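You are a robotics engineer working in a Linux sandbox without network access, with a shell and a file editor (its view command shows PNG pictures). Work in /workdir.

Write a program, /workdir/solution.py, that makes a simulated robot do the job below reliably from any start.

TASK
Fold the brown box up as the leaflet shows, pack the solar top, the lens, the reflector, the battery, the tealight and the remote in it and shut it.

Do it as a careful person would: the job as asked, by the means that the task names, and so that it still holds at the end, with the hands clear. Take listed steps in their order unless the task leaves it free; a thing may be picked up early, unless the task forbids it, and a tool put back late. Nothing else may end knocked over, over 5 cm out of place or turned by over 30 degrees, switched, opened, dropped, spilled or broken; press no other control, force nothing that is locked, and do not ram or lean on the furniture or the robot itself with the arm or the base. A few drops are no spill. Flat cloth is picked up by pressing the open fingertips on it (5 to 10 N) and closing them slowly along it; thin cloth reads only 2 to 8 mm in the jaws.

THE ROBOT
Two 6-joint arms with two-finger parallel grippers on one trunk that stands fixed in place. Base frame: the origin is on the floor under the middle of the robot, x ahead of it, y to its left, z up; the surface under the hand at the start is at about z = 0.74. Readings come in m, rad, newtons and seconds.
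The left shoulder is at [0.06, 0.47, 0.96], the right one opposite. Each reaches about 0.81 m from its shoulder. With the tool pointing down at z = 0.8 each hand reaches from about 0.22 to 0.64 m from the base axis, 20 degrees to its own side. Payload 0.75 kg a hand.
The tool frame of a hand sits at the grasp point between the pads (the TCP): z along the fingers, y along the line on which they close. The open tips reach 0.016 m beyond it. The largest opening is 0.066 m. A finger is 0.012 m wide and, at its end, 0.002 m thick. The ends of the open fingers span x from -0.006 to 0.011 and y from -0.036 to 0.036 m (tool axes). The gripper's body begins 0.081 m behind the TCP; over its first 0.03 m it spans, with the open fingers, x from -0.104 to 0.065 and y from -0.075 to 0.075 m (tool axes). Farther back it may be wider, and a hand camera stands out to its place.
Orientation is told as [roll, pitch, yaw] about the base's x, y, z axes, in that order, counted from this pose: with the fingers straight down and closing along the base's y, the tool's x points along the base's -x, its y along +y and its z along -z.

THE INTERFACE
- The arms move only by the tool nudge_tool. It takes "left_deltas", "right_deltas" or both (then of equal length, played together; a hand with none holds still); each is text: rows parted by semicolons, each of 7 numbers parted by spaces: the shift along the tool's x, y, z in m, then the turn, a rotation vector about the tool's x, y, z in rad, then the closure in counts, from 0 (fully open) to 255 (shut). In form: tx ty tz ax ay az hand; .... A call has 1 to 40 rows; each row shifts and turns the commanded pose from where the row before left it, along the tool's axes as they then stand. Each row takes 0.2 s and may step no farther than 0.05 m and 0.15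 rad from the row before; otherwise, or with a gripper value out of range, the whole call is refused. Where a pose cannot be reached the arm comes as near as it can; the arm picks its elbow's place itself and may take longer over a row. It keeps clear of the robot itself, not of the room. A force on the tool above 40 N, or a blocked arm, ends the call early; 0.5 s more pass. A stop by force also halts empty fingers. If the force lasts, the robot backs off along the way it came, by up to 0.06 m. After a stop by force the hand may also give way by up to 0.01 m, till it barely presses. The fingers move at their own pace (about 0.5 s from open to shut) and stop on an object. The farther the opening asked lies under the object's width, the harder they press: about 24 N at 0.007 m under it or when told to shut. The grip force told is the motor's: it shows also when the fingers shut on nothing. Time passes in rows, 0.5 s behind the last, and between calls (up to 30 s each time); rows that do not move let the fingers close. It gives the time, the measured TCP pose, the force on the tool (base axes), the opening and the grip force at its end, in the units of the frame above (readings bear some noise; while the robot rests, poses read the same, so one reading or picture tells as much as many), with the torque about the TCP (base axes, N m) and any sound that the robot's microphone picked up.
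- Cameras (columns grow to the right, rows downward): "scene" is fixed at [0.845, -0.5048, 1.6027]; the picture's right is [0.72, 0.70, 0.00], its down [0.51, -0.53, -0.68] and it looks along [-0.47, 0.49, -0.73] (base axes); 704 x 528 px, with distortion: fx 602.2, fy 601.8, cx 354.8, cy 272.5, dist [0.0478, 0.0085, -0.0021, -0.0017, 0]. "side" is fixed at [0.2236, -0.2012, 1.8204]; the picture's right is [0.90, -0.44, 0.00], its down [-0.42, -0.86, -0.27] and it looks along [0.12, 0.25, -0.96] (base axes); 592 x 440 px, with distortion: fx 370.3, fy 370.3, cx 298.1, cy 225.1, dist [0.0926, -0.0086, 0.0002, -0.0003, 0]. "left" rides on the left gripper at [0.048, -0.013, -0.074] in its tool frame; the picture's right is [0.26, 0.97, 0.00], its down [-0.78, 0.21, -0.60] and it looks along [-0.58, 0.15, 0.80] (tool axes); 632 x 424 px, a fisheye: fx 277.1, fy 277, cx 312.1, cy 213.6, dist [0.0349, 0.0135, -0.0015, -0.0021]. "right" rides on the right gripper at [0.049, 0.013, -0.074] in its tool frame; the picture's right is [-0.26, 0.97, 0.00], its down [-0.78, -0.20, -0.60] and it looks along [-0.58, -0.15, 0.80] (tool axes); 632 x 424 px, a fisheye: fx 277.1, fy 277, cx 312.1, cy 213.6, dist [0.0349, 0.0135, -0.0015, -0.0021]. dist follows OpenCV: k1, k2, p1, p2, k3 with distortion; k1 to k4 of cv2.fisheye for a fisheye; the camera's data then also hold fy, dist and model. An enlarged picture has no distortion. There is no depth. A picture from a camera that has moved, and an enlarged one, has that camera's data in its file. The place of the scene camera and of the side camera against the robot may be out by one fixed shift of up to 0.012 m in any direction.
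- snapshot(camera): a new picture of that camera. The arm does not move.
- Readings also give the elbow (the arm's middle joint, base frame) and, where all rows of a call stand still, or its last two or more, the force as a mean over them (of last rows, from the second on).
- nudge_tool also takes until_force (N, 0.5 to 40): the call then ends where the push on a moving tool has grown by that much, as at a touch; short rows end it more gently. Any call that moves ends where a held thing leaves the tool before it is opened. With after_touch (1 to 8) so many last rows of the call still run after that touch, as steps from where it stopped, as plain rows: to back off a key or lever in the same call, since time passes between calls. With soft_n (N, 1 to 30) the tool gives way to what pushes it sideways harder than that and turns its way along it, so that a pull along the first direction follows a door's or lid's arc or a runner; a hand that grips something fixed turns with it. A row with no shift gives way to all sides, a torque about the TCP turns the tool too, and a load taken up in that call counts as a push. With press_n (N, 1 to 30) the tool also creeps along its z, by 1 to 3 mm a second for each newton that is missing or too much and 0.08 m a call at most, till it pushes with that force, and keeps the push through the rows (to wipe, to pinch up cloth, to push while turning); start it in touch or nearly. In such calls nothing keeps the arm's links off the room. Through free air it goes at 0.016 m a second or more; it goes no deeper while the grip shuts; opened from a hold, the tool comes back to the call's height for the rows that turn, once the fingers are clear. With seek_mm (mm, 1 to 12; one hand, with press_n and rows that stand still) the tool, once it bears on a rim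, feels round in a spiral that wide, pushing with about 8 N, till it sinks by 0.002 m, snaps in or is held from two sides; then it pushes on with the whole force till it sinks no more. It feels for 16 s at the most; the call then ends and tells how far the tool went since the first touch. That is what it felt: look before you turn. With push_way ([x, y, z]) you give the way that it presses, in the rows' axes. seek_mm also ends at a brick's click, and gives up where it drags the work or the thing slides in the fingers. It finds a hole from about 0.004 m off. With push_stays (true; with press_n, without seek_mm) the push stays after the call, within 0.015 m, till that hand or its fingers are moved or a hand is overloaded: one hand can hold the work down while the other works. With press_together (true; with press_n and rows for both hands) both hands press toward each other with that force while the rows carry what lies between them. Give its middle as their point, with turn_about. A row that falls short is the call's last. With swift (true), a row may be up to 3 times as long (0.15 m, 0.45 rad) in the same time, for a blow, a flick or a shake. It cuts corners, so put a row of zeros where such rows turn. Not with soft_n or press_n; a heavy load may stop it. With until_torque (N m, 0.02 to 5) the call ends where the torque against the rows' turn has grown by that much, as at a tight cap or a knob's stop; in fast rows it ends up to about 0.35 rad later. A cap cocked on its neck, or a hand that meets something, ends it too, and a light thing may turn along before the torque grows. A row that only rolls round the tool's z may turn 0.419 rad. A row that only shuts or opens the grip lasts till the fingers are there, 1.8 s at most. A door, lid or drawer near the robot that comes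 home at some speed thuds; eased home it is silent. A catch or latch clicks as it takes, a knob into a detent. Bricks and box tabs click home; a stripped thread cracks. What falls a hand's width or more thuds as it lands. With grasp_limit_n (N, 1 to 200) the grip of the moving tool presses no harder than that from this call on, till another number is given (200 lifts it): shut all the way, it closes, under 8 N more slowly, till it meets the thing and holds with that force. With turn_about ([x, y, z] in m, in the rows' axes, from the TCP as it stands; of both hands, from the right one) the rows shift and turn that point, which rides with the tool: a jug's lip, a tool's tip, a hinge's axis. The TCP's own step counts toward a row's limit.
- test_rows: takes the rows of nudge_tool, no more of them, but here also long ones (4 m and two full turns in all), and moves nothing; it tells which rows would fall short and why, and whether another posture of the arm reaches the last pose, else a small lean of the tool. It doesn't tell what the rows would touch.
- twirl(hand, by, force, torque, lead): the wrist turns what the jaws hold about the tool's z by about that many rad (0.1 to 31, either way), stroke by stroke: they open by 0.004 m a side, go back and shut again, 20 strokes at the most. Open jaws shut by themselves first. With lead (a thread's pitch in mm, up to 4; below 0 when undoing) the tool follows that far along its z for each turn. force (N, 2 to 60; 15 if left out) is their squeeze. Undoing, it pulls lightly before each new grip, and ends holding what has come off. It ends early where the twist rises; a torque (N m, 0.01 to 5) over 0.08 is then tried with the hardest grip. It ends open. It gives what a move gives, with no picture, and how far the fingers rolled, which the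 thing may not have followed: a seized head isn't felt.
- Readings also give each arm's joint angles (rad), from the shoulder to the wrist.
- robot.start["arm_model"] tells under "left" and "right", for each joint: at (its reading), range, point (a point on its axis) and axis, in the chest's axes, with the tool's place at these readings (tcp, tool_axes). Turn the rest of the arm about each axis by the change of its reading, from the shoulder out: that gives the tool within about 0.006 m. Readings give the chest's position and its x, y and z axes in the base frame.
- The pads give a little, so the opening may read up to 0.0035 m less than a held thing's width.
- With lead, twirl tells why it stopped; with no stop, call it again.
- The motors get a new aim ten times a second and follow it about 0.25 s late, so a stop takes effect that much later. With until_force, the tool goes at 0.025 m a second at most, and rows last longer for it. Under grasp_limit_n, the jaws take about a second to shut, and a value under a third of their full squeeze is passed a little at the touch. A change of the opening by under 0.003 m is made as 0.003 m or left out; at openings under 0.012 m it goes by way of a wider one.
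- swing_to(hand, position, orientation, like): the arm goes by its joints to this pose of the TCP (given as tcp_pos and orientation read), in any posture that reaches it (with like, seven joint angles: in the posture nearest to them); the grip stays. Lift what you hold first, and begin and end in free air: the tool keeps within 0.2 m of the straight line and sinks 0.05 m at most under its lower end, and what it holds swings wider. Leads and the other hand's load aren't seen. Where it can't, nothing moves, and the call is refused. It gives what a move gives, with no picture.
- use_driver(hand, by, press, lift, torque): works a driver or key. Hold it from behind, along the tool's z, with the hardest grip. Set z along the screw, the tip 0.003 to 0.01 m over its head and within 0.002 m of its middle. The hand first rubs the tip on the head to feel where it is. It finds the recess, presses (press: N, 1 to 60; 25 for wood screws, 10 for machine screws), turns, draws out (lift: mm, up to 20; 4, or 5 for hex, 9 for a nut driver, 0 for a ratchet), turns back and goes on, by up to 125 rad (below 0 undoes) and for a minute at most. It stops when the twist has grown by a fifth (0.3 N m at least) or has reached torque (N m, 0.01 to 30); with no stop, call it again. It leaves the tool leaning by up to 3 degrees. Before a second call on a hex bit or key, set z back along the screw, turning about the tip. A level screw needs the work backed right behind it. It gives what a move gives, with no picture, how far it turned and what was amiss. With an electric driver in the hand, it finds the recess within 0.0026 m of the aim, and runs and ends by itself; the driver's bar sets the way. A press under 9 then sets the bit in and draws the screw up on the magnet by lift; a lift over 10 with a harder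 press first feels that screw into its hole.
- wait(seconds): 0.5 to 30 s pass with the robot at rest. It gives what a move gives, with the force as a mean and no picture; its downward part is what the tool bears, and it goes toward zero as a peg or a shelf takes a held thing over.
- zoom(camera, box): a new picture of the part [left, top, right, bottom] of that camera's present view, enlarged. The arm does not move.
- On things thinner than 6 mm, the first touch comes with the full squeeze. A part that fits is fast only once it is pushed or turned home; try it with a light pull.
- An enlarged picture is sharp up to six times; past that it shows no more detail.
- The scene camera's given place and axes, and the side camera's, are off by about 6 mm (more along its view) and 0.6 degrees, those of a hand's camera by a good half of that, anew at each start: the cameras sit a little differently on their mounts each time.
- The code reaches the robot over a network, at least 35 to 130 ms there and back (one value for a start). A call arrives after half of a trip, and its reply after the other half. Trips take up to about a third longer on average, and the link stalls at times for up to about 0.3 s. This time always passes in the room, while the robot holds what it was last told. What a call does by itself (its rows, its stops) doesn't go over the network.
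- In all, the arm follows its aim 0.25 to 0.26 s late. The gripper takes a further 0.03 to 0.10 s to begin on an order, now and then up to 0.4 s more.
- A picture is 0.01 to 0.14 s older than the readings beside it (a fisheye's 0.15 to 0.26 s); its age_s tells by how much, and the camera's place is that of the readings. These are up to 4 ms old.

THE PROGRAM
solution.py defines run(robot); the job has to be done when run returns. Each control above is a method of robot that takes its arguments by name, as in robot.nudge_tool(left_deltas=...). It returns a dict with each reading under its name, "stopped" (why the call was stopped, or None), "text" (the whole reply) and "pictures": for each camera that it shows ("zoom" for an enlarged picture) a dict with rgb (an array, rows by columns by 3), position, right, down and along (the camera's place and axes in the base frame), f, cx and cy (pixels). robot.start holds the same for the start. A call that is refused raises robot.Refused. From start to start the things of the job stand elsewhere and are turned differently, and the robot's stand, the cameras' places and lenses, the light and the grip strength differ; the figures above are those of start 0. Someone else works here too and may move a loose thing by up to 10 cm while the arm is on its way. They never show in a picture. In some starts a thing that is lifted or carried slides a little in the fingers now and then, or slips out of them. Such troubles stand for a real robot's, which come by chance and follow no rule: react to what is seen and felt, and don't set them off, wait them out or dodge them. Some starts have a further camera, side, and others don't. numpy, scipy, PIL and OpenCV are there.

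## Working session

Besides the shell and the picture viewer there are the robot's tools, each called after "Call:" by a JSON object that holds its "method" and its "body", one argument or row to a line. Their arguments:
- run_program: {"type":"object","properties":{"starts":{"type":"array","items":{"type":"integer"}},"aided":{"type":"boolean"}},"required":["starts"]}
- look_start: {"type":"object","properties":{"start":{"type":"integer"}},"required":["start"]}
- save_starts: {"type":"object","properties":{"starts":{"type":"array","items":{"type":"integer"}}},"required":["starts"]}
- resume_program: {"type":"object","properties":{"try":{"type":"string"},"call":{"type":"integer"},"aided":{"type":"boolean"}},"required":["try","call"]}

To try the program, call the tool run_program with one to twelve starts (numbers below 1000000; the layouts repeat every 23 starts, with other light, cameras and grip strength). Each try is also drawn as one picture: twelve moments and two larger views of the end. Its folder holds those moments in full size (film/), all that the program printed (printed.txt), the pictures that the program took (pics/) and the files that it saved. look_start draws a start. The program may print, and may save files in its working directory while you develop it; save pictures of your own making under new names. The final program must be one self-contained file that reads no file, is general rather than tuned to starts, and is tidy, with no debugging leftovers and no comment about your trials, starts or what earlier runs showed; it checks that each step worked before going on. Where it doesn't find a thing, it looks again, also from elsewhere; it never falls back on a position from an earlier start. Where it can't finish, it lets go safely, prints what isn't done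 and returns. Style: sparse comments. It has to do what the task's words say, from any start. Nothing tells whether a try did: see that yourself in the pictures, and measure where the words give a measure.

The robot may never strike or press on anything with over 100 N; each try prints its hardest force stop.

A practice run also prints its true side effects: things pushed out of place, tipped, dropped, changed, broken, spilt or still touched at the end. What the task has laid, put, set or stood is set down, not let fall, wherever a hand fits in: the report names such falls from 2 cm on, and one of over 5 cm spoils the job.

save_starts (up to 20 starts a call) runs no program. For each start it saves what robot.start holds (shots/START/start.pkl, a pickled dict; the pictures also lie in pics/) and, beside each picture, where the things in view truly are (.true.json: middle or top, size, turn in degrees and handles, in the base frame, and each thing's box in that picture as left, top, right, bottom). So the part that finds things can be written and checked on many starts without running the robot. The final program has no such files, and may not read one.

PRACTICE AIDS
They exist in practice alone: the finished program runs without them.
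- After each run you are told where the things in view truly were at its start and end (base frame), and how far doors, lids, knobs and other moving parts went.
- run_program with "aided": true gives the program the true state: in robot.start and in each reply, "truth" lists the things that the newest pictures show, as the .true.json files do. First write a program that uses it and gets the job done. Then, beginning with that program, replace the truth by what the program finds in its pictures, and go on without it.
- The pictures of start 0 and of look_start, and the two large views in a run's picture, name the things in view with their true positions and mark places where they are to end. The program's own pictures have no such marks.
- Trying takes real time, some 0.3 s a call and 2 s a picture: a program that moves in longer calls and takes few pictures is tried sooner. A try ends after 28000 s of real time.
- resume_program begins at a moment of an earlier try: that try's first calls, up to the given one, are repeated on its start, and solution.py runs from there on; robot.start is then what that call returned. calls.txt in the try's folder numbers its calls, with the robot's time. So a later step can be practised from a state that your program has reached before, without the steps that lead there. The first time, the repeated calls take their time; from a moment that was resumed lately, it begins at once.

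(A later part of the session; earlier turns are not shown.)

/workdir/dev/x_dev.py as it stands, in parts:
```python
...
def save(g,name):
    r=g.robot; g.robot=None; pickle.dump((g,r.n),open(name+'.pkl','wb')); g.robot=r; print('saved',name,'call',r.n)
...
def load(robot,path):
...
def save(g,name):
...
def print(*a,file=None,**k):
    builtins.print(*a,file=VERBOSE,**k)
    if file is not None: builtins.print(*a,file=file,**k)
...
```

Call:
{"method": "run_program", "body": {
  "starts": [129,132],
  "aided": true
}}

```text
start 129: the program ran to its end; ended at 1706 s after 790 calls; force stops 0; side effects: none; picture: runs/082_start129/film.png
truly, at the start (base frame, m): brown box middle [0.416, -0.064, 0.741], turned 174.0 degrees; solar top middle [0.357, 0.218, 0.75], turned -3.0 degrees; brown box inside top [0.415, -0.065, 0.743], turned 174.0 degrees; lens middle [0.341, 0.322, 0.751], turned -23.0 degrees; reflector middle [0.449, 0.211, 0.752], turned -23.0 degrees; battery middle [0.442, 0.337, 0.748], turned 18.0 degrees; tealight middle [0.519, 0.215, 0.753], turned 7.0 degrees; remote middle [0.642, 0.23, 0.748], turned -4.0 degrees; brown box right side middle [0.289, -0.049, 0.741], turned to 0.0 degrees (shut 90.0, open 0.0); brown box right front ear middle [0.304, 0.082, 0.741], turned to -0.0 degrees (shut 90.0, open 0.0); brown box front wall middle [0.43, 0.068, 0.741], turned to -0.0 degrees (shut 90.0, open 0.0); brown box right back ear middle [0.275, -0.18, 0.741], turned to 0.0 degrees (shut 90.0, open 0.0); brown box wall top middle [0.434, 0.096, 0.741], turned to -0.0 degrees (shut 90.0, open 0.0); brown box inner wall middle [0.437, 0.125, 0.741], turned to 0.0 degrees (shut 90.0, open 0.0); brown box back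 wall middle [0.401, -0.195, 0.741], turned to -0.0 degrees (shut 90.0, open 0.0); brown box left side middle [0.542, -0.078, 0.741], turned to 0.0 degrees (shut 90.0, open 0.0)
truly, at the end (base frame, m): brown box middle [0.408, 0.2, 0.741], turned 179.0 degrees; solar top middle [0.447, 0.137, 0.753], turned -20.0 degrees; brown box inside top [0.408, 0.198, 0.743], turned 179.0 degrees; lens middle [0.364, 0.137, 0.754], turned -56.0 degrees; reflector middle [0.448, 0.193, 0.755], turned -70.0 degrees; battery middle [0.369, 0.198, 0.751], turned 88.0 degrees; tealight middle [0.37, 0.254, 0.756], turned -40.0 degrees; remote middle [0.449, 0.253, 0.751], turned -92.0 degrees; brown box right side middle [0.307, 0.202, 0.767], turned to 90.0 degrees (shut 90.0, open 0.0); brown box right lid wing middle [0.313, 0.199, 0.772], turned to 94.7 degrees (shut 90.0, open 0.0); brown box right front ear middle [0.338, 0.305, 0.767], turned to 89.6 degrees (shut 90.0, open 0.0); brown box wall top middle [0.411, 0.303, 0.793], turned to 86.5 degrees (shut 90.0, open 0.0); brown box lid flap middle [0.41, 0.295, 0.771], turned to 87.2 degrees (shut 90.0, open 0.0); brown box lid middle [0.408, 0.193, 0.792], turned to 92.4 degrees (shut 90.0, open 0.0); brown box inner wall middle [0.411, 0.3, 0.768], turned to 92.7 degrees (shut 90.0, open 0.0); brown box front wall middle [0.411, 0.307, 0.767], turned to 89.4 degrees (shut 90.0, open 0.0)
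truly, parts that move: brown box right side turns from 90 (shut) to 0 (open) degrees: 0 at the start, -0.1 to 153.7 on the way, 90 at the end; brown box right front ear turns from 90 (shut) to 0 (open) degrees: -0 at the start, -55.1 to 155 on the way, 89.6 at the end; brown box front wall turns from 90 (shut) to 0 (open) degrees: -0 at the start, -0.1 to 90.7 on the way, 89.4 at the end; brown box right back ear turns from 90 (shut) to 0 (open) degrees: 0 at the start, -55.1 to 156.1 on the way, 89.5 at the end; brown box wall top turns from 90 (shut) to 0 (open) degrees: -0 at the start, -0 to 98.3 on the way, 86.5 at the end; brown box inner wall turns from 90 (shut) to 0 (open) degrees: 0 at the start, 0 to 109.5 on the way, 92.7 at the end; brown box back wall turns from 90 (shut) to 0 (open) degrees: -0 at the start, -3.1 to 90.5 on the way, 87.6 at the end; brown box left side turns from 90 (shut) to 0 (open) degrees: 0 at the start, 0 to 157.6 on the way, 90.1 at the end
DONE

start 132: the program ran to its end; ended at 1721 s after 812 calls; force stops 0; side effects: none; picture: runs/082_start132/film.png
truly, at the start (base frame, m): brown box middle [0.39, -0.06, 0.741], turned -154.0 degrees; solar top middle [0.317, 0.252, 0.75], turned -1.0 degrees; brown box inside top [0.391, -0.062, 0.743], turned -154.0 degrees; lens middle [0.291, 0.403, 0.751], turned -30.0 degrees; reflector middle [0.481, 0.204, 0.752], turned -30.0 degrees; battery middle [0.4, 0.375, 0.748], turned -4.0 degrees; tealight middle [0.468, 0.363, 0.753], turned -13.0 degrees; remote middle [0.555, 0.349, 0.748], turned -1.0 degrees; brown box front wall middle [0.332, 0.059, 0.741], turned to -0.0 degrees (shut 90.0, open 0.0); brown box right front ear middle [0.218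, 0.003, 0.741], turned to -0.0 degrees (shut 90.0, open 0.0); brown box wall top middle [0.319, 0.084, 0.741], turned to -0.0 degrees (shut 90.0, open 0.0); brown box inner wall middle [0.307, 0.11, 0.741], turned to 0.0 degrees (shut 90.0, open 0.0); brown box right side middle [0.276, -0.116, 0.741], turned to 0.0 degrees (shut 90.0, open 0.0); brown box left front ear middle [0.446, 0.114, 0.741], turned to -0.0 degrees (shut 90.0, open 0.0); brown box left side middle [0.504, -0.005, 0.741], turned to 0.0 degrees (shut 90.0, open 0.0); brown box back wall middle [0.448, -0.179, 0.741], turned to -0.0 degrees (shut 90.0, open 0.0)
truly, at the end (base frame, m): brown box middle [0.411, 0.196, 0.741], turned -179.0 degrees; solar top middle [0.453, 0.136, 0.753], turned 0.0 degrees; brown box inside top [0.411, 0.194, 0.743], turned -179.0 degrees; lens middle [0.376, 0.134, 0.754], turned -102.0 degrees; reflector middle [0.451, 0.19, 0.755], turned -43.0 degrees; battery middle [0.371, 0.195, 0.751], turned -90.0 degrees; tealight middle [0.372, 0.251, 0.756], turned -57.0 degrees; remote middle [0.45, 0.253, 0.751], turned -90.0 degrees; brown box right front ear middle [0.338, 0.299, 0.767], turned to 89.6 degrees (shut 90.0, open 0.0); brown box right side middle [0.309, 0.195, 0.767], turned to 90.3 degrees (shut 90.0, open 0.0); brown box right lid wing middle [0.316, 0.192, 0.772], turned to 95.2 degrees (shut 90.0, open 0.0); brown box wall top middle [0.41, 0.3, 0.793], turned to 89.2 degrees (shut 90.0, open 0.0); brown box lid flap middle [0.41, 0.291, 0.77], turned to 86.9 degrees (shut 90.0, open 0.0); brown box inner wall middle [0.41, 0.296, 0.768], turned to 90.0 degrees (shut 90.0, open 0.0); brown box front wall middle [0.41, 0.303, 0.767], turned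 to 89.4 degrees (shut 90.0, open 0.0); brown box lid middle [0.411, 0.189, 0.792], turned to 92.8 degrees (shut 90.0, open 0.0)
truly, parts that move: brown box front wall turns from 90 (shut) to 0 (open) degrees: -0 at the start, -0.1 to 90.7 on the way, 89.4 at the end; brown box right front ear turns from 90 (shut) to 0 (open) degrees: -0 at the start, -68.8 to 158.8 on the way, 89.6 at the end; brown box wall top turns from 90 (shut) to 0 (open) degrees: -0 at the start, -0 to 98.2 on the way, 89.2 at the end; brown box inner wall turns from 90 (shut) to 0 (open) degrees: 0 at the start, 0 to 109.5 on the way, 90 at the end; brown box right side turns from 90 (shut) to 0 (open) degrees: 0 at the start, 0 to 157.8 on the way, 90.3 at the end; brown box left front ear turns from 90 (shut) to 0 (open) degrees: -0 at the start, -64.8 to 156.6 on the way, 89.6 at the end; brown box left side turns from 90 (shut) to 0 (open) degrees: 0 at the start, 0 to 156.7 on the way, 90.3 at the end; brown box back wall turns from 90 (shut) to 0 (open) degrees: -0 at the start, -3.1 to 90.5 on the way, 87.6 at the end
DONE
```

```bash
cd /workdir; cat dev/tc1.py; cat /tmp/pat.py; head -c 1500 runs/081_start132/calls.txt; echo; ls runs/081_start132/pics | wc -l; ls runs/081_start132/pics | head -8; cat runs/082_start132/out.txt; cat runs/082_start129/out.txt
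```

```text
import sys,json,time,os
os.environ['OMP_NUM_THREADS']=os.environ['OPENBLAS_NUM_THREADS']='1'
exec(open('/workdir/dev/logs.py').read())
cv2.setNumThreads(1)
from PIL import Image
L=getlog('080_start113'); EYE={n:inv(L[i]['views'][0]['tool'])@L[i]['views'][0]['T'] for n,i in (('left',0),('right',8))}
def pic(f):
    d=json.load(open(f)); d['rgb']=np.array(Image.open(f[:-5]+'.png').convert('RGB')); return d
def one(run):
    n=int(run.split('start')[1]); job=Job(Fake(n%23)); rig=job.rig
    t=[t for t in json.load(open(f'/workdir/shots/{n%23}/pics/000_scene.true.json'))['things'] if t['name']=='brown box'][0]
    TB=pose(rot(Z,t['yaw']+180),[*t['centre'][:2],.74])
    fs=sorted(glob.glob(f'/workdir/runs/{run}/pics/*.json')); first=[f for f in fs if '/000_' in f]; rest=[f for f in fs if '/000_' not in f][:16]
    if len(rest)<16: return run+' short'
    def view(f):
        name=f.split('_')[-1][:-5]; d=pic(f); arm={'left':rig.left,'right':rig.right}.get(name)
        if arm:
            T=View(d,name).T; nom=object.__new__(Arm); nom.__dict__.update(shoulder=arm.shoulder,offsets=np.zeros(6),mount=np.eye(4))
            arm.reading=T@inv(EYE[name]); arm.q=nom.solve(arm.reading,None,.06)
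        return View(d,name,arm)
    job.B=search_box([view(f) for f in first],shift(.45,0,TABLE),FLAT,(),.24,range(0,360,10),.02)
    e0=to_vector(inv(TB)@job.B)
    it=iter(rest); rig.look=lambda *a: view(next(it)); rig.move=rig.travel=lambda *a,**k: None
    out=[]; globals()['record']=lambda *a: None; globals()['print']=lambda *a: out.append(a)
    t0=time.time(); ok=job.calibrate(); e=to_vector(inv(TB)@job.B)
    c=[o[1] for o in out]; m=[o[2] for o in out]
    return (run,ok,min(c),c[0],c[8],max(m),m[-1],sum(a==b for a,b in zip(m,m[1:])),np.round(1000*e[:2]),round(np.degrees(e[5]),1),np.round(1000*e0[:2]),round(time.time()-t0))
if __name__=='__main__':
    from multiprocessing import Pool
    runs=sorted(os.path.basename(r) for r in glob.glob('/workdir/runs/*') if re.match(sys.argv[1],os.path.basename(r)) and os.path.isdir(r))
    R=Pool(os.cpu_count()).map(one,runs,1); pickle.dump(R,open('/tmp/tc1.pkl','wb'))
    R=[r for r in R if not isinstance(r,str)]
    builtins.print(len(R),'ok',sum(r[1] for r in R),'min count',sorted(r[2] for r in R)[:8],'first',sorted(min(r[3:5]) for r in R)[:8],'max misfit',sorted(r[5] for r in R)[-6:],'secs',max(r[-1] for r in R))
    for r in R:
        if not r[1] or r[2]<75 or r[5]>1.3 or np.abs(r[8]).max()>8 or abs(r[9])>1.2: builtins.print(*r)
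import sys
for run in sys.argv[1:]:
    L=[l.split() for l in open(f'/workdir/runs/{run}/calls.txt') if l[0].isdigit()]
    t=[float(l[1]) for l in L]; s=''
    for i,l in enumerate(L):
        d=t[i]-t[i-1] if i else 0
        if i%100==0: s+=f'\n{i+1}: '
        s+={'wait':'w','snapshot':'S','swing_to':'@'}.get(l[3],'.' if d<1.0 else 'n')
    print(run,s)
1 11.2 s nudge_tool
2 12.9 s nudge_tool
3 13.7 s swing_to
4 14.5 s swing_to
5 21.5 s nudge_tool
6 22.6 s wait
7 22.7 s snapshot
8 25.3 s nudge_tool
9 26.5 s wait
10 26.5 s snapshot
11 31.2 s nudge_tool
12 32.4 s wait
13 32.4 s snapshot
14 35.0 s nudge_tool
15 36.2 s wait
16 36.2 s snapshot
17 43.2 s nudge_tool
18 44.4 s wait
19 44.4 s snapshot
20 47.2 s nudge_tool
21 48.4 s wait
22 48.4 s snapshot
23 52.5 s nudge_tool
24 53.6 s wait
25 53.8 s snapshot
26 57.0 s nudge_tool
27 58.2 s wait
28 58.2 s snapshot
29 61.8 s nudge_tool
30 67.8 s nudge_tool
31 68.9 s wait
32 69.0 s snapshot
33 71.9 s nudge_tool
34 73.1 s wait
35 73.1 s snapshot
36 78.1 s nudge_tool
37 79.2 s wait
38 79.3 s snapshot
39 82.1 s nudge_tool
40 83.3 s wait
41 83.3 s snapshot
42 90.4 s nudge_tool
43 91.5 s wait
44 91.6 s snapshot
45 94.5 s nudge_tool
46 95.6 s wait
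47 95.7 s snapshot
48 99.7 s nudge_tool
49 100.9 s wait
50 101.0 s snapshot
51 104.2 s nudge_tool
52 105.4 s wait
53 105.4 s snapshot
54 108.4 s nudge_tool
55 115.2 s nudge_tool
56 116.3 s wait
57 116.4 s snapshot
58 116.5 s snapshot
59 125.6 s nudge_tool
60 126.8 s nudge_tool
61 128.6 s nudge_tool
62 129.5 s nudge_tool
63 130.3 s nudge_tool
64 131.0 s nudge_tool
65 132.6 s nudge_tool
66 136.6 s nudge_tool
67 139.2 s nudge_tool
68 146.8 s nudge_tool
69 148.0 s wait
70 148.1 s snapshot
71 148.1 s snapshot
72 156.8 s nudge_tool
73 158.4 s nudge_tool
74 159.1 s nudge_tool
75 159.9 s nudge_tool
76 160.7 s nudge_tool
77 161.4 s nudge_tool
78 163.2 s nudg
194
000_left.json
000_left.png
000_right.json
000_right.png
000_scene.json
000_scene.png
000_side.json
000_side.png
 q93 [-5 5 0.5] @0.383,-0.058,27
moving the box  q97 [-6 3 0.4] @0.400,-0.093,4
moving the box 1 q97 [-7 4 0.6] @0.396,-0.086,2
creasing the near side JUMP brown box 105 [0.378, -0.091, 0.806] [0.402, -0.092, 0.745] 0.128
 q97 [-6 3 0.3] Nside=9/9 @0.396,-0.090,1
moving the box  q96 [-6 3 0.6] @0.414,-0.088,1
creasing the far side JUMP brown box 142 [0.441, -0.091, 0.804] [0.42, -0.091, 0.756] 0.114
 q97 [-6 2 0.7] Nside=13/14 Fside=14/0 @0.415,-0.087,1
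moving the box  q94 [-7 3 0.3] @0.393,-0.081,0
folding the far side up  q97 [-7 2 0.2] Fside=93/0 Ffear=-34/-0 Fbear=-34/0 @0.391,-0.082,0
moving the box  q98 [-7 3 0.8] @0.419,-0.085,1
folding the near side up  q95 [-7 2 0.8] Nside=86/86 Nfear=-39/-39 Nbear=-38/-39 @0.422,-0.088,2
moving the box  q96 [-7 2 0.8] @0.395,-0.086,1
folding the front ears in  q95 [-7 2 0.9] Nfear=91/94 Fside=83/0 Ffear=91/-0 @0.395,-0.086,1
folding the back ears in  q95 [-7 2 0.9] Nbear=90/-38 Fbear=88/0 @0.395,-0.086,1
folding the front wall moving the box  q94 [-7 2 0.7] @0.414,-0.096,1
creasing the front wall JUMP brown box 365 [0.421, -0.098, 0.742] [0.421, -0.073, 0.81] 0.125
JUMP brown box 367 [0.42, -0.073, 0.81] [0.42, -0.097, 0.76] 0.126
 q95 [-7 2 0.6] fwall=7/7 Nside=91/90 @0.414,-0.097,1
 q96 [-6 3 0.6] fwall=90/90 walltop=88/77 innerwall=92/102 Fside=91/0 @0.417,-0.096,1
seating the tabs  q96 [-6 2 0.5] walltop=88/92 innerwall=92/87 @0.418,-0.096,1
moving the box  q97 [-6 2 0.6] @0.389,0.020,-0
solar top (0 2 13) lens (4 -1 14) reflector (-1 -0 15) battery (0 1 11) tealight (1 2 16) remote (-1 3 11)  q97 [-6 2 0.6] @0.389,0.020,-0
moving the box  q95 [-8 2 0.4] @0.398,0.181,-1
creasing the far wing  q97 [-8 2 0.1] Fwing=28/0 @0.395,0.186,0
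folding the far wing in  q96 [-8 2 0.1] Fwing=99/0 @0.395,0.186,0
creasing the near wing  q95 [-7 2 0.7] Nwing=21/22 @0.402,0.193,-0
folding the near wing in  q88 [-7 2 0.1] Nwing=99/95 @0.402,0.193,0
folding the flap in  q91 [-7 2 0.1] flap=58/57 @0.403,0.196,0
raising the lid  q72 [-7 3 0.2] bwall=32/0 lid=16/0 flap=63/57 Nbear=89/91 @0.405,0.196,0
shutting the lid  q85 [-7 5 0.0] fwall=99/89 bwall=89/0 lid=91/93 flap=74/87 Nfear=86/90 @0.404,0.200,1
 q96 [-4 0 -0.8] @0.412,-0.063,-7
moving the box  q97 [-4 0 0.2] @0.398,-0.081,-1
creasing the near side JUMP brown box 89 [0.376, -0.088, 0.804] [0.398, -0.089, 0.745] 0.126
 q96 [-4 1 -0.7] Nside=8/8 @0.395,-0.089,-3
moving the box  q96 [-4 0 0.2] @0.415,-0.084,0
creasing the far side JUMP brown box 130 [0.44, -0.084, 0.804] [0.419, -0.085, 0.756] 0.119
 q97 [-4 1 -0.6] Nside=12/13 Fside=14/0 @0.417,-0.081,0
moving the box  q96 [-4 1 -0.7] @0.393,-0.081,0
folding the far side up  q91 [-4 0 0.0] Fside=92/0 Ffear=-37/0 Fbear=-38/0 @0.391,-0.084,0
moving the box  q96 [-5 0 -0.7] @0.417,-0.088,0
folding the near side up  q93 [-4 -1 0.1] Nside=85/85 Nfear=-27/-29 Nbear=-28/-29 @0.419,-0.090,1
moving the box  q93 [-4 0 -0.6] @0.391,-0.086,0
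folding the front ears in  q93 [-4 -0 -0.6] Nfear=89/92 Fside=82/0 Ffear=92/0 @0.391,-0.086,0
folding the back ears in  q94 [-4 0 -0.6] Nbear=88/-29 Fbear=89/0 @0.391,-0.087,0
folding the front wall moving the box  q94 [-4 -0 -0.6] @0.413,-0.098,0
creasing the front wall JUMP brown box 352 [0.416, -0.098, 0.742] [0.416, -0.074, 0.81] 0.126
JUMP brown box 354 [0.416, -0.073, 0.81] [0.417, -0.096, 0.76] 0.126
 q95 [-4 -1 -0.7] fwall=7/7 Nside=91/90 @0.413,-0.099,0
 q95 [-3 0 -0.8] fwall=90/90 walltop=88/76 innerwall=92/103 Fside=91/0 @0.415,-0.099,0
seating the tabs  q95 [-3 -0 -0.7] walltop=88/87 innerwall=92/92 @0.415,-0.098,0
moving the box  q96 [-3 -1 -0.1] @0.391,0.020,-0
solar top (-0 0 13) lens (-2 -2 14) reflector (-0 -2 15) battery (1 -1 11) tealight (-0 1 16) remote (-1 -0 11)  q96 [-3 -0 -0.1] @0.391,0.021,-0
moving the box  q95 [-3 -1 0.3] @0.399,0.182,-1
creasing the far wing  q96 [-2 -0 0.0] Fwing=28/0 @0.397,0.189,0
folding the far wing in  q94 [-3 -1 -0.1] Fwing=100/0 @0.397,0.187,-0
creasing the near wing  q95 [-3 -1 0.2] Nwing=22/23 @0.403,0.193,-1
folding the near wing in  q86 [-2 -0 -0.5] Nwing=98/95 @0.404,0.194,-1
folding the flap in  q87 [-2 -1 -0.4] flap=56/56 @0.403,0.198,-0
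raising the lid  q84 [-3 0 0.0] bwall=40/0 Nbear=89/89 @0.405,0.200,0
shutting the lid  q81 [-3 2 -0.7] fwall=100/89 bwall=90/0 lid=90/92 flap=75/87 Nfear=87/90 @0.405,0.202,-2
```

```bash
cd /workdir; cat dev/a_vis.py dev/a_wtrack.py
```

```text
class View:
    """A picture with its camera. T is the camera's pose: x right, y down, z along."""

    def __init__(self, picture, name, arm=None):
        self.name, self.arm, self.rgb = name, arm, picture['rgb']
        self.model, self.dist = picture.get('model'), picture.get('dist')
        self.focal = np.array([picture['f'], picture.get('fy', picture['f'])])
        self.centre = np.array([picture['cx'], picture['cy']])
        u, _, v = np.linalg.svd(np.array([picture['right'], picture['down'], picture['along']]).T)
        self.T = pose(u @ v, picture['position'])
        if arm:
            if arm.eye is None:
                arm.eye = arm.first_eye = inv(arm.reading) @ self.T
            self.q = arm.q
            self.T = arm.now @ arm.eye
        self.read_colours()

    def read_colours(self):
        """Maps of colour and light against the table's, and of card (1), table (-1) and what is too dark to tell."""
        rgb = cv2.GaussianBlur(self.rgb.astype(np.float32), (0, 0), .7) + 4
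        uv = self.project(np.stack(np.meshgrid(np.arange(.25, .6, .01), np.arange(-.55, .5, .01), TABLE), -1).reshape(-1, 3))
        seen = rgb[tuple(uv[self.inside(uv)].astype(int).T[::-1])]
        seen = np.vstack([seen, rgb[::40, ::40].reshape(-1, 3)])
        seen = seen[seen.mean(1) > .6 * np.percentile(seen.mean(1), 85)]
        hue = np.log(seen[:, 0] / seen[:, 2])
        self.colour = rgb / np.median(seen[hue < np.percentile(hue, 10) + .08], 0)
        self.light, self.brown = self.colour.mean(2), self.colour[..., 0] - self.colour[..., 2]
        card = np.clip((np.log(self.colour[..., 0] / self.colour[..., 2]) - .25) / .12, -1, 1)
        self.dark = ((self.light < .5) & (self.brown < .08)).astype(np.float32)
        self.card = card * (1 - self.dark)

    def project(self, points, T=None):
        p = apply(inv(self.T if T is None else T), points)
        xy, z = p[..., :2], p[..., 2:]
        if self.model == 'fisheye':
            r = np.linalg.norm(xy, axis=-1, keepdims=True) + 1e-12
            a = np.arctan2(r, z)
            xy = xy / r * a * np.polyval([*self.dist[::-1], 1], a * a)
        else:
            xy = xy / np.maximum(z, 1e-3)
            if self.model:
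                k1, k2, p1, p2, k3 = self.dist
                x, y = xy[..., 0], xy[..., 1]
                r = x * x + y * y
                g = 1 + r * (k1 + r * (k2 + r * k3))
                xy = np.stack([x * g + 2 * p1 * x * y + p2 * (r + 2 * x * x), y * g + p1 * (r + 2 * y * y) + 2 * p2 * x * y], -1)
        return xy * self.focal + self.centre

    def inside(self, uv, margin=4):
        return np.all((uv > margin) & (uv < np.array(self.rgb.shape[1::-1]) - 1 - margin), -1)


def sample(image, uv):
    return map_coordinates(image, [uv[..., 1], uv[..., 0]], order=1, mode='nearest')


HALF_OUTLINE = [(0, .2135), (.039, .2135), (.040, .2165), (.071, .2165), (.073, .2135), (.0945, .2135), (.098, .1615), (.1045, .161),
                (.140, .161), (.150, .141), (.150, .104), (.1515, .103), (.1515, -.103), (.150, -.104), (.150, -.141), (.140, -.161),
                (.1045, -.161), (.098, -.164), (.106, -.1665), (.113, -.1715), (.122, -.182), (.131, -.195), (.139, -.210), (.139, -.337),
                (.098, -.353), (.097, -.3605), (.091, -.3605), (.080, -.403), (0, -.403)]


def outline(step=.006):
    """Points on the flat blank's upper rim, and the outward direction at each."""
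    corners = np.array(HALF_OUTLINE + [(-x, y) for x, y in HALF_OUTLINE[-2:0:-1]])
    points, normals = [], []
    for a, b in zip(corners, np.roll(corners, -1, 0)):
        length = np.linalg.norm(b - a)
        if length > .009:
            count = int(length / step)
            for t in (np.arange(count) + .5) / count:
                points.append([*(a + t * (b - a)), CARD])
                normals.append(unit([a[1] - b[1], b[0] - a[0], 0]))
    return np.array(points), np.array(normals)


def sight_blank(view, T, spans=(30, 25, 20, 12, 6, 3, 3)):
    """The camera's pose against the flat blank, from the guess T, with its information matrix and the count of rim points that fit."""
    rgb = view.rgb.astype(np.float32)
    brown, grey = cv2.GaussianBlur(rgb[..., 0] - rgb[..., 2], (0, 0), .7), rgb.mean(2)
    rim, outward = outline()
    for span in spans:
        uv = view.project(rim, T)
        along = view.project(rim + 1e-4 * np.cross(Z, outward), T) - uv
        normal = along[:, ::-1] * [1, -1] / np.linalg.norm(along, axis=1)[:, None]
        normal *= np.sign((normal * (view.project(rim + 1e-4 * outward, T) - uv)).sum(1))[:, None]
        s = np.arange(-span - 4, span + 4.01, .5)
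        line = uv[:, None] + s[None, :, None] * normal[:, None]
        b, g = sample(brown, line), sample(grey, line)
        drop = (b[:, 6:-10] - b[:, 10:-6]) * (g[:, 16:] > .6 * g[:, :-16])
        i, k = np.arange(len(uv)), np.clip(drop.argmax(1), 1, drop.shape[1] - 2)
        before, peak, after = drop[i, k - 1], drop[i, k], drop[i, k + 1]
        found = s[8 + k] + .5 * np.clip(.5 * (before - after) / np.minimum(before - 2 * peak + after, -1e-6), -1, 1)
        ok = (peak > 12) & view.inside(uv)
        target = (uv + found[:, None] * normal)[ok]

        def misses(T):
            return ((view.project(rim[ok], T) - target) * normal[ok]).sum(1)

        for _ in range(5):
            r = misses(T)
            J = np.array([(misses(T @ from_vector(e * 1e-5)) - r) / 1e-5 for e in np.eye(6)]).T
            weighted = J.T / (1 + (r / max(span / 6, .5)) ** 2)
            T = T @ from_vector(-np.linalg.solve(weighted @ J + np.diag([10] * 3 + [.3] * 3) * span ** 2, weighted @ r))
    return T, weighted @ J, int((abs(r) < 1).sum())


def best_sight(view, places):
    """The best sighting of the blank, from guesses at its place and at the tilt of the camera."""
    tilts = [turn(X, 0)] + [turn(axis, degrees) for axis in (X, Y) for degrees in (-4, 4)]
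    guesses = [inv(places[0]) @ view.T @ tilt for tilt in tilts] + [inv(B) @ view.T for B in places[1:]]
    return max((sight_blank(view, T) for T in guesses), key=lambda sighting: sighting[2])


def whitener(information):
    spread = inv(information + np.eye(6)) + np.diag([.0004 ** 2] * 3 + [.002 ** 2] * 3)
    return np.linalg.cholesky(inv(spread)).T


def calibrate(arms, sightings, B, guess):
    """Fits the blank's place and each arm's joint offsets, mount and camera mount to (arm, joints, camera pose, whitener) sightings."""
    spread = np.r_[[.035] * 6, [.008] * 3, [.005] * 3, [.003] * 3, [.006] * 3]

    def place(x):
        return B @ shift(.03 * x[:2], 0) @ turn(Z, 4 * x[2])

    def misses(x):
        for arm, v in zip(arms, x[3:].reshape(2, -1) * spread):
            arm.offsets = v[:6]
            arm.mount = shift(arm.shoulder) @ from_vector(v[6:12]) @ shift(-arm.shoulder)
            arm.eye = arm.first_eye @ from_vector(v[12:])
        blank = place(x)
        return np.concatenate([W @ to_vector(inv(blank @ T) @ arm.true(q) @ arm.eye) for arm, q, T, W in sightings] + [x])

    x = least_squares(misses, guess, loss='soft_l1', f_scale=2, ftol=1e-4).x
    return x, place(x), np.sqrt(np.mean(misses(x)[:-len(x)] ** 2))


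ENDS = {-1: 'near', 1: 'far'}


class Panel:
    """A flat part of the box. Its corners and its crease (a point on it and the way out from it) are told on the flat blank."""

    def __init__(self, parent, crease, out, corners):
        self.parent, self.pivot, self.axis = parent, np.array([*crease, CARD / 2]), np.cross(out, Z)
        a = np.array([[x, y, CARD / 2] for x, y in corners])
        b = np.roll(a, -1, 0)
        lengths = np.linalg.norm(b - a, axis=1)
        self.outward = np.cross(b - a, Z) / lengths[:, None] * np.sign(np.cross(a, b)[:, 2].sum())
        self.bounds = (self.outward * a).sum(1)
        marks = [(i, (k + .5) / n) for i, n in enumerate((lengths / .007).astype(int)) for k in range(n)]
        self.rim = np.array([a[i] + t * (b[i] - a[i]) for i, t in marks])
        self.rim_outward = self.outward[[i for i, _ in marks]]


def box_panels():
    def strip(x0, y0, x1, y1):
        return [(x0, y0), (x1, y1), (-x1, y1), (-x0, y0)]

    panels = {'base': Panel(None, (0, 0), X, strip(.1015, -.1065, .1015, .1065)),
              'front wall': Panel('base', (0, .1065), Y, strip(.101, .1065, .101, .1575)),
              'wall top': Panel('front wall', (0, .1575), Y, strip(.098, .1575, .098, .1645)),
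              'inner wall': Panel('wall top', (0, .1645), Y, strip(.098, .1645, .0945, .2135)),
              'back wall': Panel('base', (0, -.1065), -Y, strip(.101, -.1065, .101, -.158)),
              'lid': Panel('back wall', (0, -.158), -Y, strip(.097, -.158, .097, -.3605)),
              'flap': Panel('lid', (0, -.3605), -Y, strip(.091, -.3605, .08, -.403))}
    side = [(.1015, -.103), (.1515, -.103), (.1515, .103), (.1015, .103)]
    ear = [(.1045, .103), (.15, .103), (.15, .141), (.14, .161), (.1045, .161)]
    wing = [(.098, -.164), (.113, -.1715), (.122, -.182), (.139, -.21), (.139, -.337), (.098, -.353)]
    for sx, end in ENDS.items():
        panels[f'{end} side'] = Panel('base', (sx * .1015, 0), sx * X, np.multiply(side, [sx, 1]))
        panels[f'{end} wing'] = Panel('lid', (sx * .098, 0), sx * X, np.multiply(wing, [sx, 1]))
        for sy, wall in (1, 'front'), (-1, 'back'):
            panels[f'{end} {wall} ear'] = Panel(f'{end} side', (0, sy * .103), sy * Y, np.multiply(ear, [sx, sy]))
    return panels


PANELS = box_panels()
FLAT = {name: 0 for name in PANELS if name != 'base'}
FRONT = 'front wall', 'wall top', 'inner wall'
CUT_FLAT, CUT_UP = .3, .7


def lineage(name):
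    return [name, *lineage(PANELS[name].parent)] if name else []


def panel_poses(B, angles):
    poses = {None: B}
    for name, panel in PANELS.items():
        poses[name] = poses[panel.parent] @ turn(panel.axis, angles.get(name, 0), panel.pivot)
    return [poses[name] for name in PANELS]


def first_hit(poses, eye, points, owners):
    """For rays from the eye to points: the share of the way at which each meets a panel other than its owner, and which."""
    shares = np.full((len(poses), len(points)), np.inf)
    for i, (T, panel) in enumerate(zip(poses, PANELS.values())):
        start, ways = (eye - T[:3, 3]) @ T[:3, :3], (points - eye) @ T[:3, :3]
        share = (CARD / 2 - start[2]) / ways[:, 2]
        hit = np.all((start + share[:, None] * ways) @ panel.outward.T < panel.bounds + .0005, 1) & (owners != i)
        shares[i, hit] = share[hit]
    return shares.min(0), shares.argmin(0)


def contour(view, poses, hidden=()):
    """The box's edges in view: points, the way out across each, its panel, and whether the table lies behind it."""
    eye, parts = view.T[:3, 3], []
    for i, (T, (name, panel)) in enumerate(zip(poses, PANELS.items())):
        if not set(hidden) & set(lineage(name)):
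            rim, outward, up = apply(T, panel.rim), panel.rim_outward @ T[:3, :3].T, T[:3, 2]
            up = up * np.sign((eye - T[:3, 3]) @ up)
            across = np.cross(np.cross(up, outward), rim - eye)
            across *= np.sign((across * outward).sum(1))[:, None] / np.linalg.norm(across, axis=1)[:, None]
            cut = (across @ up < 0)[:, None] * (CUT_FLAT if up[2] > .7 else CUT_UP)
            parts.append((rim + CARD * (.5 - cut) * up, across, np.full(len(rim), i)))
    points, across, owners = map(np.concatenate, zip(*parts))
    seen = first_hit(poses, eye, points, owners)[0] > .985
    share, behind = first_hit(poses, eye, points + .004 * across, owners)
    normals = np.array([T[:3, 2] for T in poses])
    free = np.isinf(share)
    distinct = (share > 1.03) & (abs((normals[owners] * normals[behind]).sum(1)) < .85)
    keep = seen & (free | distinct) & view.inside(view.project(points), 8)
    return points[keep], across[keep], owners[keep], free[keep]


def find_edges(view, points, across, free, span):
    """How far out from each point the nearest fitting edge lies, its strength up to 1, and whether a finger hides the place."""
    s = np.arange(-span - .002, span + .00201, .0005)
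    uv = view.project(points)
    line = uv[:, None] + s[None, :, None] * (view.project(points + .001 * across) - uv)[:, None] / .001
    brown, light, card = sample(view.brown, line), sample(view.light, line), sample(view.card, line)
    inner, outer = np.s_[:, 2:-6], np.s_[:, 6:-2]
    drop = (brown[inner] - brown[outer]) / .2 * np.clip(-2 * card[:, 8:], 0, 1)
    step = abs(light[inner] - light[outer]) / (light[inner] + light[outer]) / .15 * np.clip(2 * card[:, 8:], 0, 1)
    strength = np.where(free[:, None], drop, step) * np.clip(2 * card[:, :-8], 0, 1)
    s = s[4:-4]
    weights = strength ** 2 * (abs(s - s[(strength * (1 - .5 * (s / span) ** 2)).argmax(1)][:, None]) < .0016) * (strength > 0) + 1e-9
    blind = (sample(view.dark, line).max(1) > .5)
    return weights @ s / weights.sum(1), np.minimum(strength.max(1), 1), blind


def agreement(views, B, angles, hidden):
    """How well the pictures show the edges that the box would have."""
    poses, total = panel_poses(B, angles), 0
    for view in views:
        points, across, _, free = contour(view, poses, hidden)
        _, strength, blind = find_edges(view, points, across, free, .002)
        astray = sample(view.card, view.project(points - .004 * across)) < -.5
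        total += ((strength - .35 - astray) * ~blind).sum()
    return total


def search_box(views, B, angles, hidden, reach, turns, step=.015):
    """The place near B at which card lies inside the box's outline and table outside it."""
    shifts = np.arange(-reach, reach + 1e-6, step)
    shifts = np.stack(np.meshgrid(shifts, shifts, [0]), -1).reshape(-1, 1, 3)
    scores = np.zeros((len(turns), len(shifts)))
    for view in views:
        points, across, _, free = contour(view, panel_poses(B, angles), hidden)
        points, across = points[free][::2], across[free][::2]
        card = cv2.GaussianBlur(view.card, (0, 0), 2)
        for i, degrees in enumerate(turns):
            for side in -1, 1:
                uv = view.project(apply(turn(Z, degrees, B[:3, 3]), points + side * .8 * step * across) + shifts)
                scores[i] -= side * (sample(card, uv) * view.inside(uv)).sum(1)
    i, k = np.unravel_index(scores.argmax(), scores.shape)
    return shift(shifts[k, 0]) @ turn(Z, turns[i], B[:3, 3]) @ B


def fit_box(views, B, angles, hidden=(), spans=(.016, .012, .008, .005, .003, .003)):
    """Refines the box's place, its creases' angles and the cameras' poses. Also gives the share of its outline that was found."""
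    names, angles = list(PANELS), dict(angles)
    moved_by = np.array([[crease in lineage(name) for crease in names[1:]] for name in names])
    spread = np.r_[.05, .05, .3, [.001 if name in FRONT[1:] else .05 for name in names[1:]], np.tile([.0012] * 3 + [.004] * 3, len(views))]
    total, first = np.zeros(len(spread)), [view.T for view in views]
    for span in spans:
        poses, rows, misses, weights, found = panel_poses(B, angles), [], [], [], []
        for k, view in enumerate(views):
            points, across, owners, free = contour(view, poses, hidden)
            miss, strength, blind = find_edges(view, points, across, free, span)

            def turning(axis, about):
                return (np.cross(axis, points - about) * across).sum(1)

            creases = [turning(T[:3, :3] @ panel.axis, apply(T, panel.pivot)) for T, panel in zip(poses, PANELS.values())][1:]
            cameras = np.zeros((len(points), 6 * len(views)))
            cameras[:, 6 * k:6 * k + 6] = -np.c_[across, np.cross(points - view.T[:3, 3], across)]
            rows.append(np.c_[across[:, :2], turning(Z, B[:3, 3]), np.transpose(creases) * moved_by[owners], cameras])
            misses.append(miss)
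            weights.append(np.where(strength > .3, strength, 0) * np.where(free, 1, .4))
            found.append(((strength > .3) & (abs(miss) < .002))[free & ~blind])
        J, miss, weight, step = np.vstack(rows), np.concatenate(misses), np.concatenate(weights), 0 * total
        noise = max(span / 4, .001)
        for _ in range(4):
            weighted = J.T * weight / (noise ** 2 + (miss - J @ step) ** 2)
            step = np.linalg.solve(weighted @ J + np.diag(spread ** -2), weighted @ miss - total / spread ** 2)
        total += step
        B = shift(*step[:2], 0) @ turn(Z, np.degrees(step[2]), B[:3, 3]) @ B
        angles = {name: angles[name] + np.degrees(change) for name, change in zip(names[1:], step[3:])}
        for view, T, error in zip(views, first, total[len(names) + 2:].reshape(-1, 6)):
            view.T = shift(T[:3, 3]) @ from_vector(error) @ pose(T[:3, :3])
    found = np.concatenate(found)
    return B, angles, found.sum() / max(len(found), 60)


def shapes(crease, moved):
    """The ways in which a crease, and those that go with it, may stand."""
    if crease == 'front wall':
        ways = [(a, 0, 0) for a in range(0, 40, 3)] + [(a, b, b * .6) for a in range(20, 70, 8) for b in range(15, 90, 15)] + [(90, 88, 92)]
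        return [dict(zip(FRONT, way)) for way in ways]
    if crease == 'back wall':
        return [{crease: a, 'lid': b} for a in (0, 5, 10, 20, 30, 40, 50, 60, 70, 80, 88) for b in range(-10, 93, 6) if b < a + 15]
    return [{crease: a} for a in range(-45 * ('ear' in crease), 40 if PANELS[crease].parent in moved else 115, 4)]


def track(views, B, angles, moved, doubtful=()):
    """Finds the box near B by the panels that have kept their angles, then the angles of the creases that have moved or may have."""
    B = search_box(views, B, angles, moved, .12, range(-30, 31, 5))
    B, angles, _ = fit_box(views, B, angles, moved)
    creases, guesses = [*moved, *doubtful], [angles]
    for i, crease in enumerate(creases):
        options = [{**guess, **shape} for guess in guesses for shape in [{}] + shapes(crease, moved)]
        options.sort(key=lambda option: -agreement(views, B, option, moved[i + 1:]))
        rivals = [option for option in options if abs(option[creases[0]] - options[0][creases[0]]) > 30]
        guesses = options[:1] + rivals[:i + 1 < len(moved)]
    return fit_box(views, B, guesses[0], spans=(.005, .004, .003, .003))
```

```bash
cd /workdir; python3 /tmp/pat.py 081_start132 082_start132; ls runs/081_start132/pics/*.png | tail -32 | xargs -n1 basename | tr '\n' ' '; ls runs/081_start132/film; python3 dev/tc1.py '08[12]_start(132|129)'; python3 -c "
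import pickle
for r in pickle.load(open('/tmp/tc1.pkl','rb')): print(r)"
```

```text
081_start132 
1: .n@@nwSnwSnwSnwSnwSnwSnwSnwSnnwSnwSnwSnwSnwSnwSnwSnwSnnwSSnnn...nnnnwSSnn....nnnnwSSnnnnnnn...nnnnnn
101: nwnnnnnnwSSnn.nnnnwSSnnn..nnn..n..nnnnnnnwnnnnnnwSSnn..nnnnwSSnnnnnn....n.....nnn.nnn.nnnnnnnnw.wnwn
201: nnnnwSSnn.nnnnwSSnnn.nnnn.n..nnnn.nn.nnnnnnnnnwnwnwnnnnnwSSnn...nnnnwSSnn.nnnnnnnnnwnwnwnnn.nnnnnnwn
301: wnwnnnnwSSnnnnnnnnnnnwnwnwnnn....nnnnnnwnwnwnnnnwSSnn...nnnnnwSSnn.nnnnnwnnnnnwSSnnn.nnnnn..nnnnnnnn
401: nnnnnnnnnnnw.nnnnnnnnnn@@wSSnn....nnnnwSSnn.nnnnwSSnwSnn...wSn..nnwSn....nnnwSnnwSnn..wSnnnwSn....nn
501: nn.wSnnnwSn.nnnnn..wSnnnwSn.nnnn.wSn.nnwSnnnnn....wSn..nnwSn..nnnwSSnn....nn.nnwSSnnnn.nnnnnnnn....n
601: nnw.wnnnnwSSnnnn....nnn....nnn.nnnnnnnnnn.nnw.wnwnnnnnwSSnnnnnnn.nnnnn.nnnwnwnnnnwSSnnn.nnnnnnn.nnnn
701: nn.nn.nn.wnwnwnnnnwSSnnnn..nnn.nnnnn....nnn.nn.nnnwnwnwnnnnwSSnnnn..nnnnnnnnnwnnnnwSSnwSSnnnnnnnnnnn
801: nnnnnnnnnnnnn.nnnnwnnnn@@wSSnwSSnnnnnnnnnnnnnnnnnn.nnnnwnnnn@@wSSnwSSnn
082_start132 
1: .n@@nwSnwSnwSnwSnwSnwSnwSnwSnnwSnwSnwSnwSnwSnwSnwSnwSnnwSSnnn....nnnnwSSnn...nnnnwSSnn.nnnnn....nnnn
101: nnnwnnnnnnwSSnn..nnnnwSSnnn.nnn.nnnnnnnnwnnnnnnwSSnnn.nnnnwSSnn....nnnnn.nnnnnn.nn.nnn.nnnwnwnwnnnnn
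201: wSSnn..nnnnwSSnnnnnn..n..nnnnnnnnnnnn.nnnnw.w.wnnnnnwSSnn.nnnnwSSnn.nnn..nnnnnnwnwnwnnn.nnnnnnwnwnwn
301: nnnwSSnn..nnn.nnnnnnwnwnwnnn.nnnnnnwnwnwnnnnwSSnn.nnnnwSSnnnnn.nnwnnnnnwSSnnn.nnnn.nnnnnnnnnnnnnnnnn
401: nnwnn.nnnnnnnn@@wSSnn....nnnnwSSnnnn.nnwSSnwSnn..wSnnnwSn..nnnwSnnwSn.n.wSnnnwSn.nnnn....wSn..nnwSn.
501: ..nnnnn.wSnnnwSn..nnnn..wSnnnwSn...nnnn.wSnnnwSn..nnnwSSnnnnnnwSSnnnnnnn..nnnnn...nnnwnwnnnnwSSnnnn.
601: nn.nnn.nn.nnn.nnnnnnnwnw.wnnnnnwSSnnnnnnnn.nnnnnnnnwnwnnnnwSSnnn....nnn...nnn.nnn.nnnnnnn.nw.wnwnnnn
701: wSSnnnn.nnnnnnnn....nnn.nnn.nnwnwnwnnnnwSSnnnn.nnn..nnnnwnnnnwSSnwSSnn....nnnnnnnnnnnnnnnnnnnnn.nnnn
801: wn.nnwSSnwSS
576_left.png 581_left.png 590_left.png 596_left.png 608_left.png 615_left.png 623_left.png 624_right.png 637_left.png 638_right.png 668_left.png 669_right.png 715_left.png 716_right.png 742_left.png 743_right.png 780_left.png 781_right.png 822_left.png 823_right.png 846_left.png 847_right.png 850_left.png 851_right.png 890_left.png 891_right.png 894_left.png 895_right.png 928_left.png 929_right.png 932_left.png 933_right.png 00_0s.png
01_62s.png
02_96s.png
03_165s.png
04_269s.png
05_424s.png
06_596s.png
07_831s.png
08_1030s.png
09_1278s.png
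10_1503s.png
11_1833s.png
4 ok 4 min count [93, 93, 94, 94] first [126, 127, 130, 132] max misfit [np.float64(0.89), np.float64(0.96), np.float64(1.01), np.float64(1.07)] secs 7
('081_start129', True, 94, 170, 130, np.float64(0.96), np.float64(0.81), np.int64(2), array([-3.,  0.]), np.float64(-0.7), array([14.,  5.]), 7)
('081_start132', True, 93, 182, 126, np.float64(1.01), np.float64(0.8), np.int64(0), array([-4.,  4.]), np.float64(0.5), array([-0.,  0.]), 7)
('082_start129', True, 94, 171, 132, np.float64(0.89), np.float64(0.76), np.int64(4), array([-3.,  0.]), np.float64(-0.7), array([14.,  5.]), 7)
('082_start132', True, 93, 181, 127, np.float64(1.07), np.float64(0.86), np.int64(0), array([-4.,  3.]), np.float64(0.5), array([-0.,  0.]), 7)
```

```bash
cd /workdir; python3 -c "
from PIL import Image
import sys
r='runs/081_start132/pics/'
fs=['822_left','823_right','846_left','847_right','850_left','851_right','890_left','891_right','894_left','895_right','932_left','933_right']
W=Image.new('RGB',(632*3,424*4))
for i,f in enumerate(fs): W.paste(Image.open(r+f+'.png').convert('RGB'),((i%3)*632,(i//3)*424))
W.resize((1580,1413)).save('/tmp/a.png')"; awk 'NR>=760' runs/081_start132/calls.txt | awk '{printf "%s:%.1f%s ", $1,$2-p,substr($4,1,1); p=$2} END{print ""}'; echo; awk 'NR>=738' runs/082_start132/calls.txt | awk '{printf "%s:%.1f%s ", $1,$2-p,substr($4,1,1); p=$2} END{print ""}'
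```

```text
760:1569.8w 761:0.0s 762:0.1s 763:8.8n 764:1.8n 765:4.9n 766:1.6n 767:0.8n 768:0.7n 769:1.4n 770:2.0n 771:1.5n 772:1.0n 773:1.0n 774:1.9n 775:1.4n 776:5.0n 777:5.0n 778:6.5w 779:5.2n 780:1.1n 781:1.8n 782:7.2n 783:1.1w 784:0.1s 785:0.1s 786:6.2n 787:1.1w 788:0.1s 789:0.0s 790:8.5n 791:1.3n 792:1.0n 793:2.2n 794:1.1n 795:1.2n 796:6.2n 797:2.8n 798:3.2n 799:2.9n 800:3.2n 801:2.7n 802:1.8n 803:1.2n 804:1.1n 805:1.4n 806:1.2n 807:4.7n 808:2.4n 809:1.6n 810:1.6n 811:1.8n 812:1.2n 813:1.5n 814:0.8n 815:1.6n 816:1.1n 817:2.6n 818:1.8n 819:5.6w 820:3.5n 821:1.2n 822:1.8n 823:5.4n 824:0.7s 825:0.8s 826:1.2w 827:0.0s 828:0.1s 829:6.0n 830:1.2w 831:0.0s 832:0.1s 833:12.8n 834:2.6n 835:1.2n 836:3.2n 837:3.2n 838:2.6n 839:2.0n 840:1.4n 841:1.4n 842:3.3n 843:2.9n 844:4.7n 845:2.3n 846:5.7n 847:2.7n 848:2.8n 849:1.2n 850:1.5n 851:0.8n 852:1.1n 853:1.2n 854:3.1n 855:2.1n 856:5.6w 857:5.0n 858:1.7n 859:1.8n 860:5.2n 861:0.7s 862:0.8s 863:1.2w 864:0.0s 865:0.1s 866:6.0n 867:1.1w 868:0.1s 869:0.1s 870:3.8n 871:1.2n 

738:1548.8n 739:8.6n 740:1.1w 741:0.1s 742:0.1s 743:8.8n 744:1.8n 745:5.0n 746:1.5n 747:0.8n 748:1.4n 749:1.9n 750:1.6n 751:0.8n 752:0.9n 753:2.0n 754:1.4n 755:5.0n 756:4.9n 757:6.6w 758:5.2n 759:1.1n 760:1.8n 761:7.2n 762:1.1w 763:0.1s 764:0.1s 765:6.2n 766:1.1w 767:0.3s 768:0.0s 769:8.2n 770:1.4n 771:0.8n 772:0.8n 773:0.7n 774:0.8n 775:2.2n 776:1.3n 777:1.2n 778:6.3n 779:2.5n 780:3.0n 781:3.0n 782:3.2n 783:2.7n 784:1.8n 785:1.1n 786:1.2n 787:1.4n 788:1.1n 789:4.8n 790:2.4n 791:1.6n 792:1.4n 793:1.9n 794:1.7n 795:1.0n 796:0.8n 797:1.1n 798:1.2n 799:2.6n 800:2.2n 801:5.5w 802:3.4n 803:0.9n 804:1.8n 805:5.6n 806:1.1w 807:0.1s 808:0.1s 809:6.2n 810:1.1w 811:0.1s 812:0.0s 
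```

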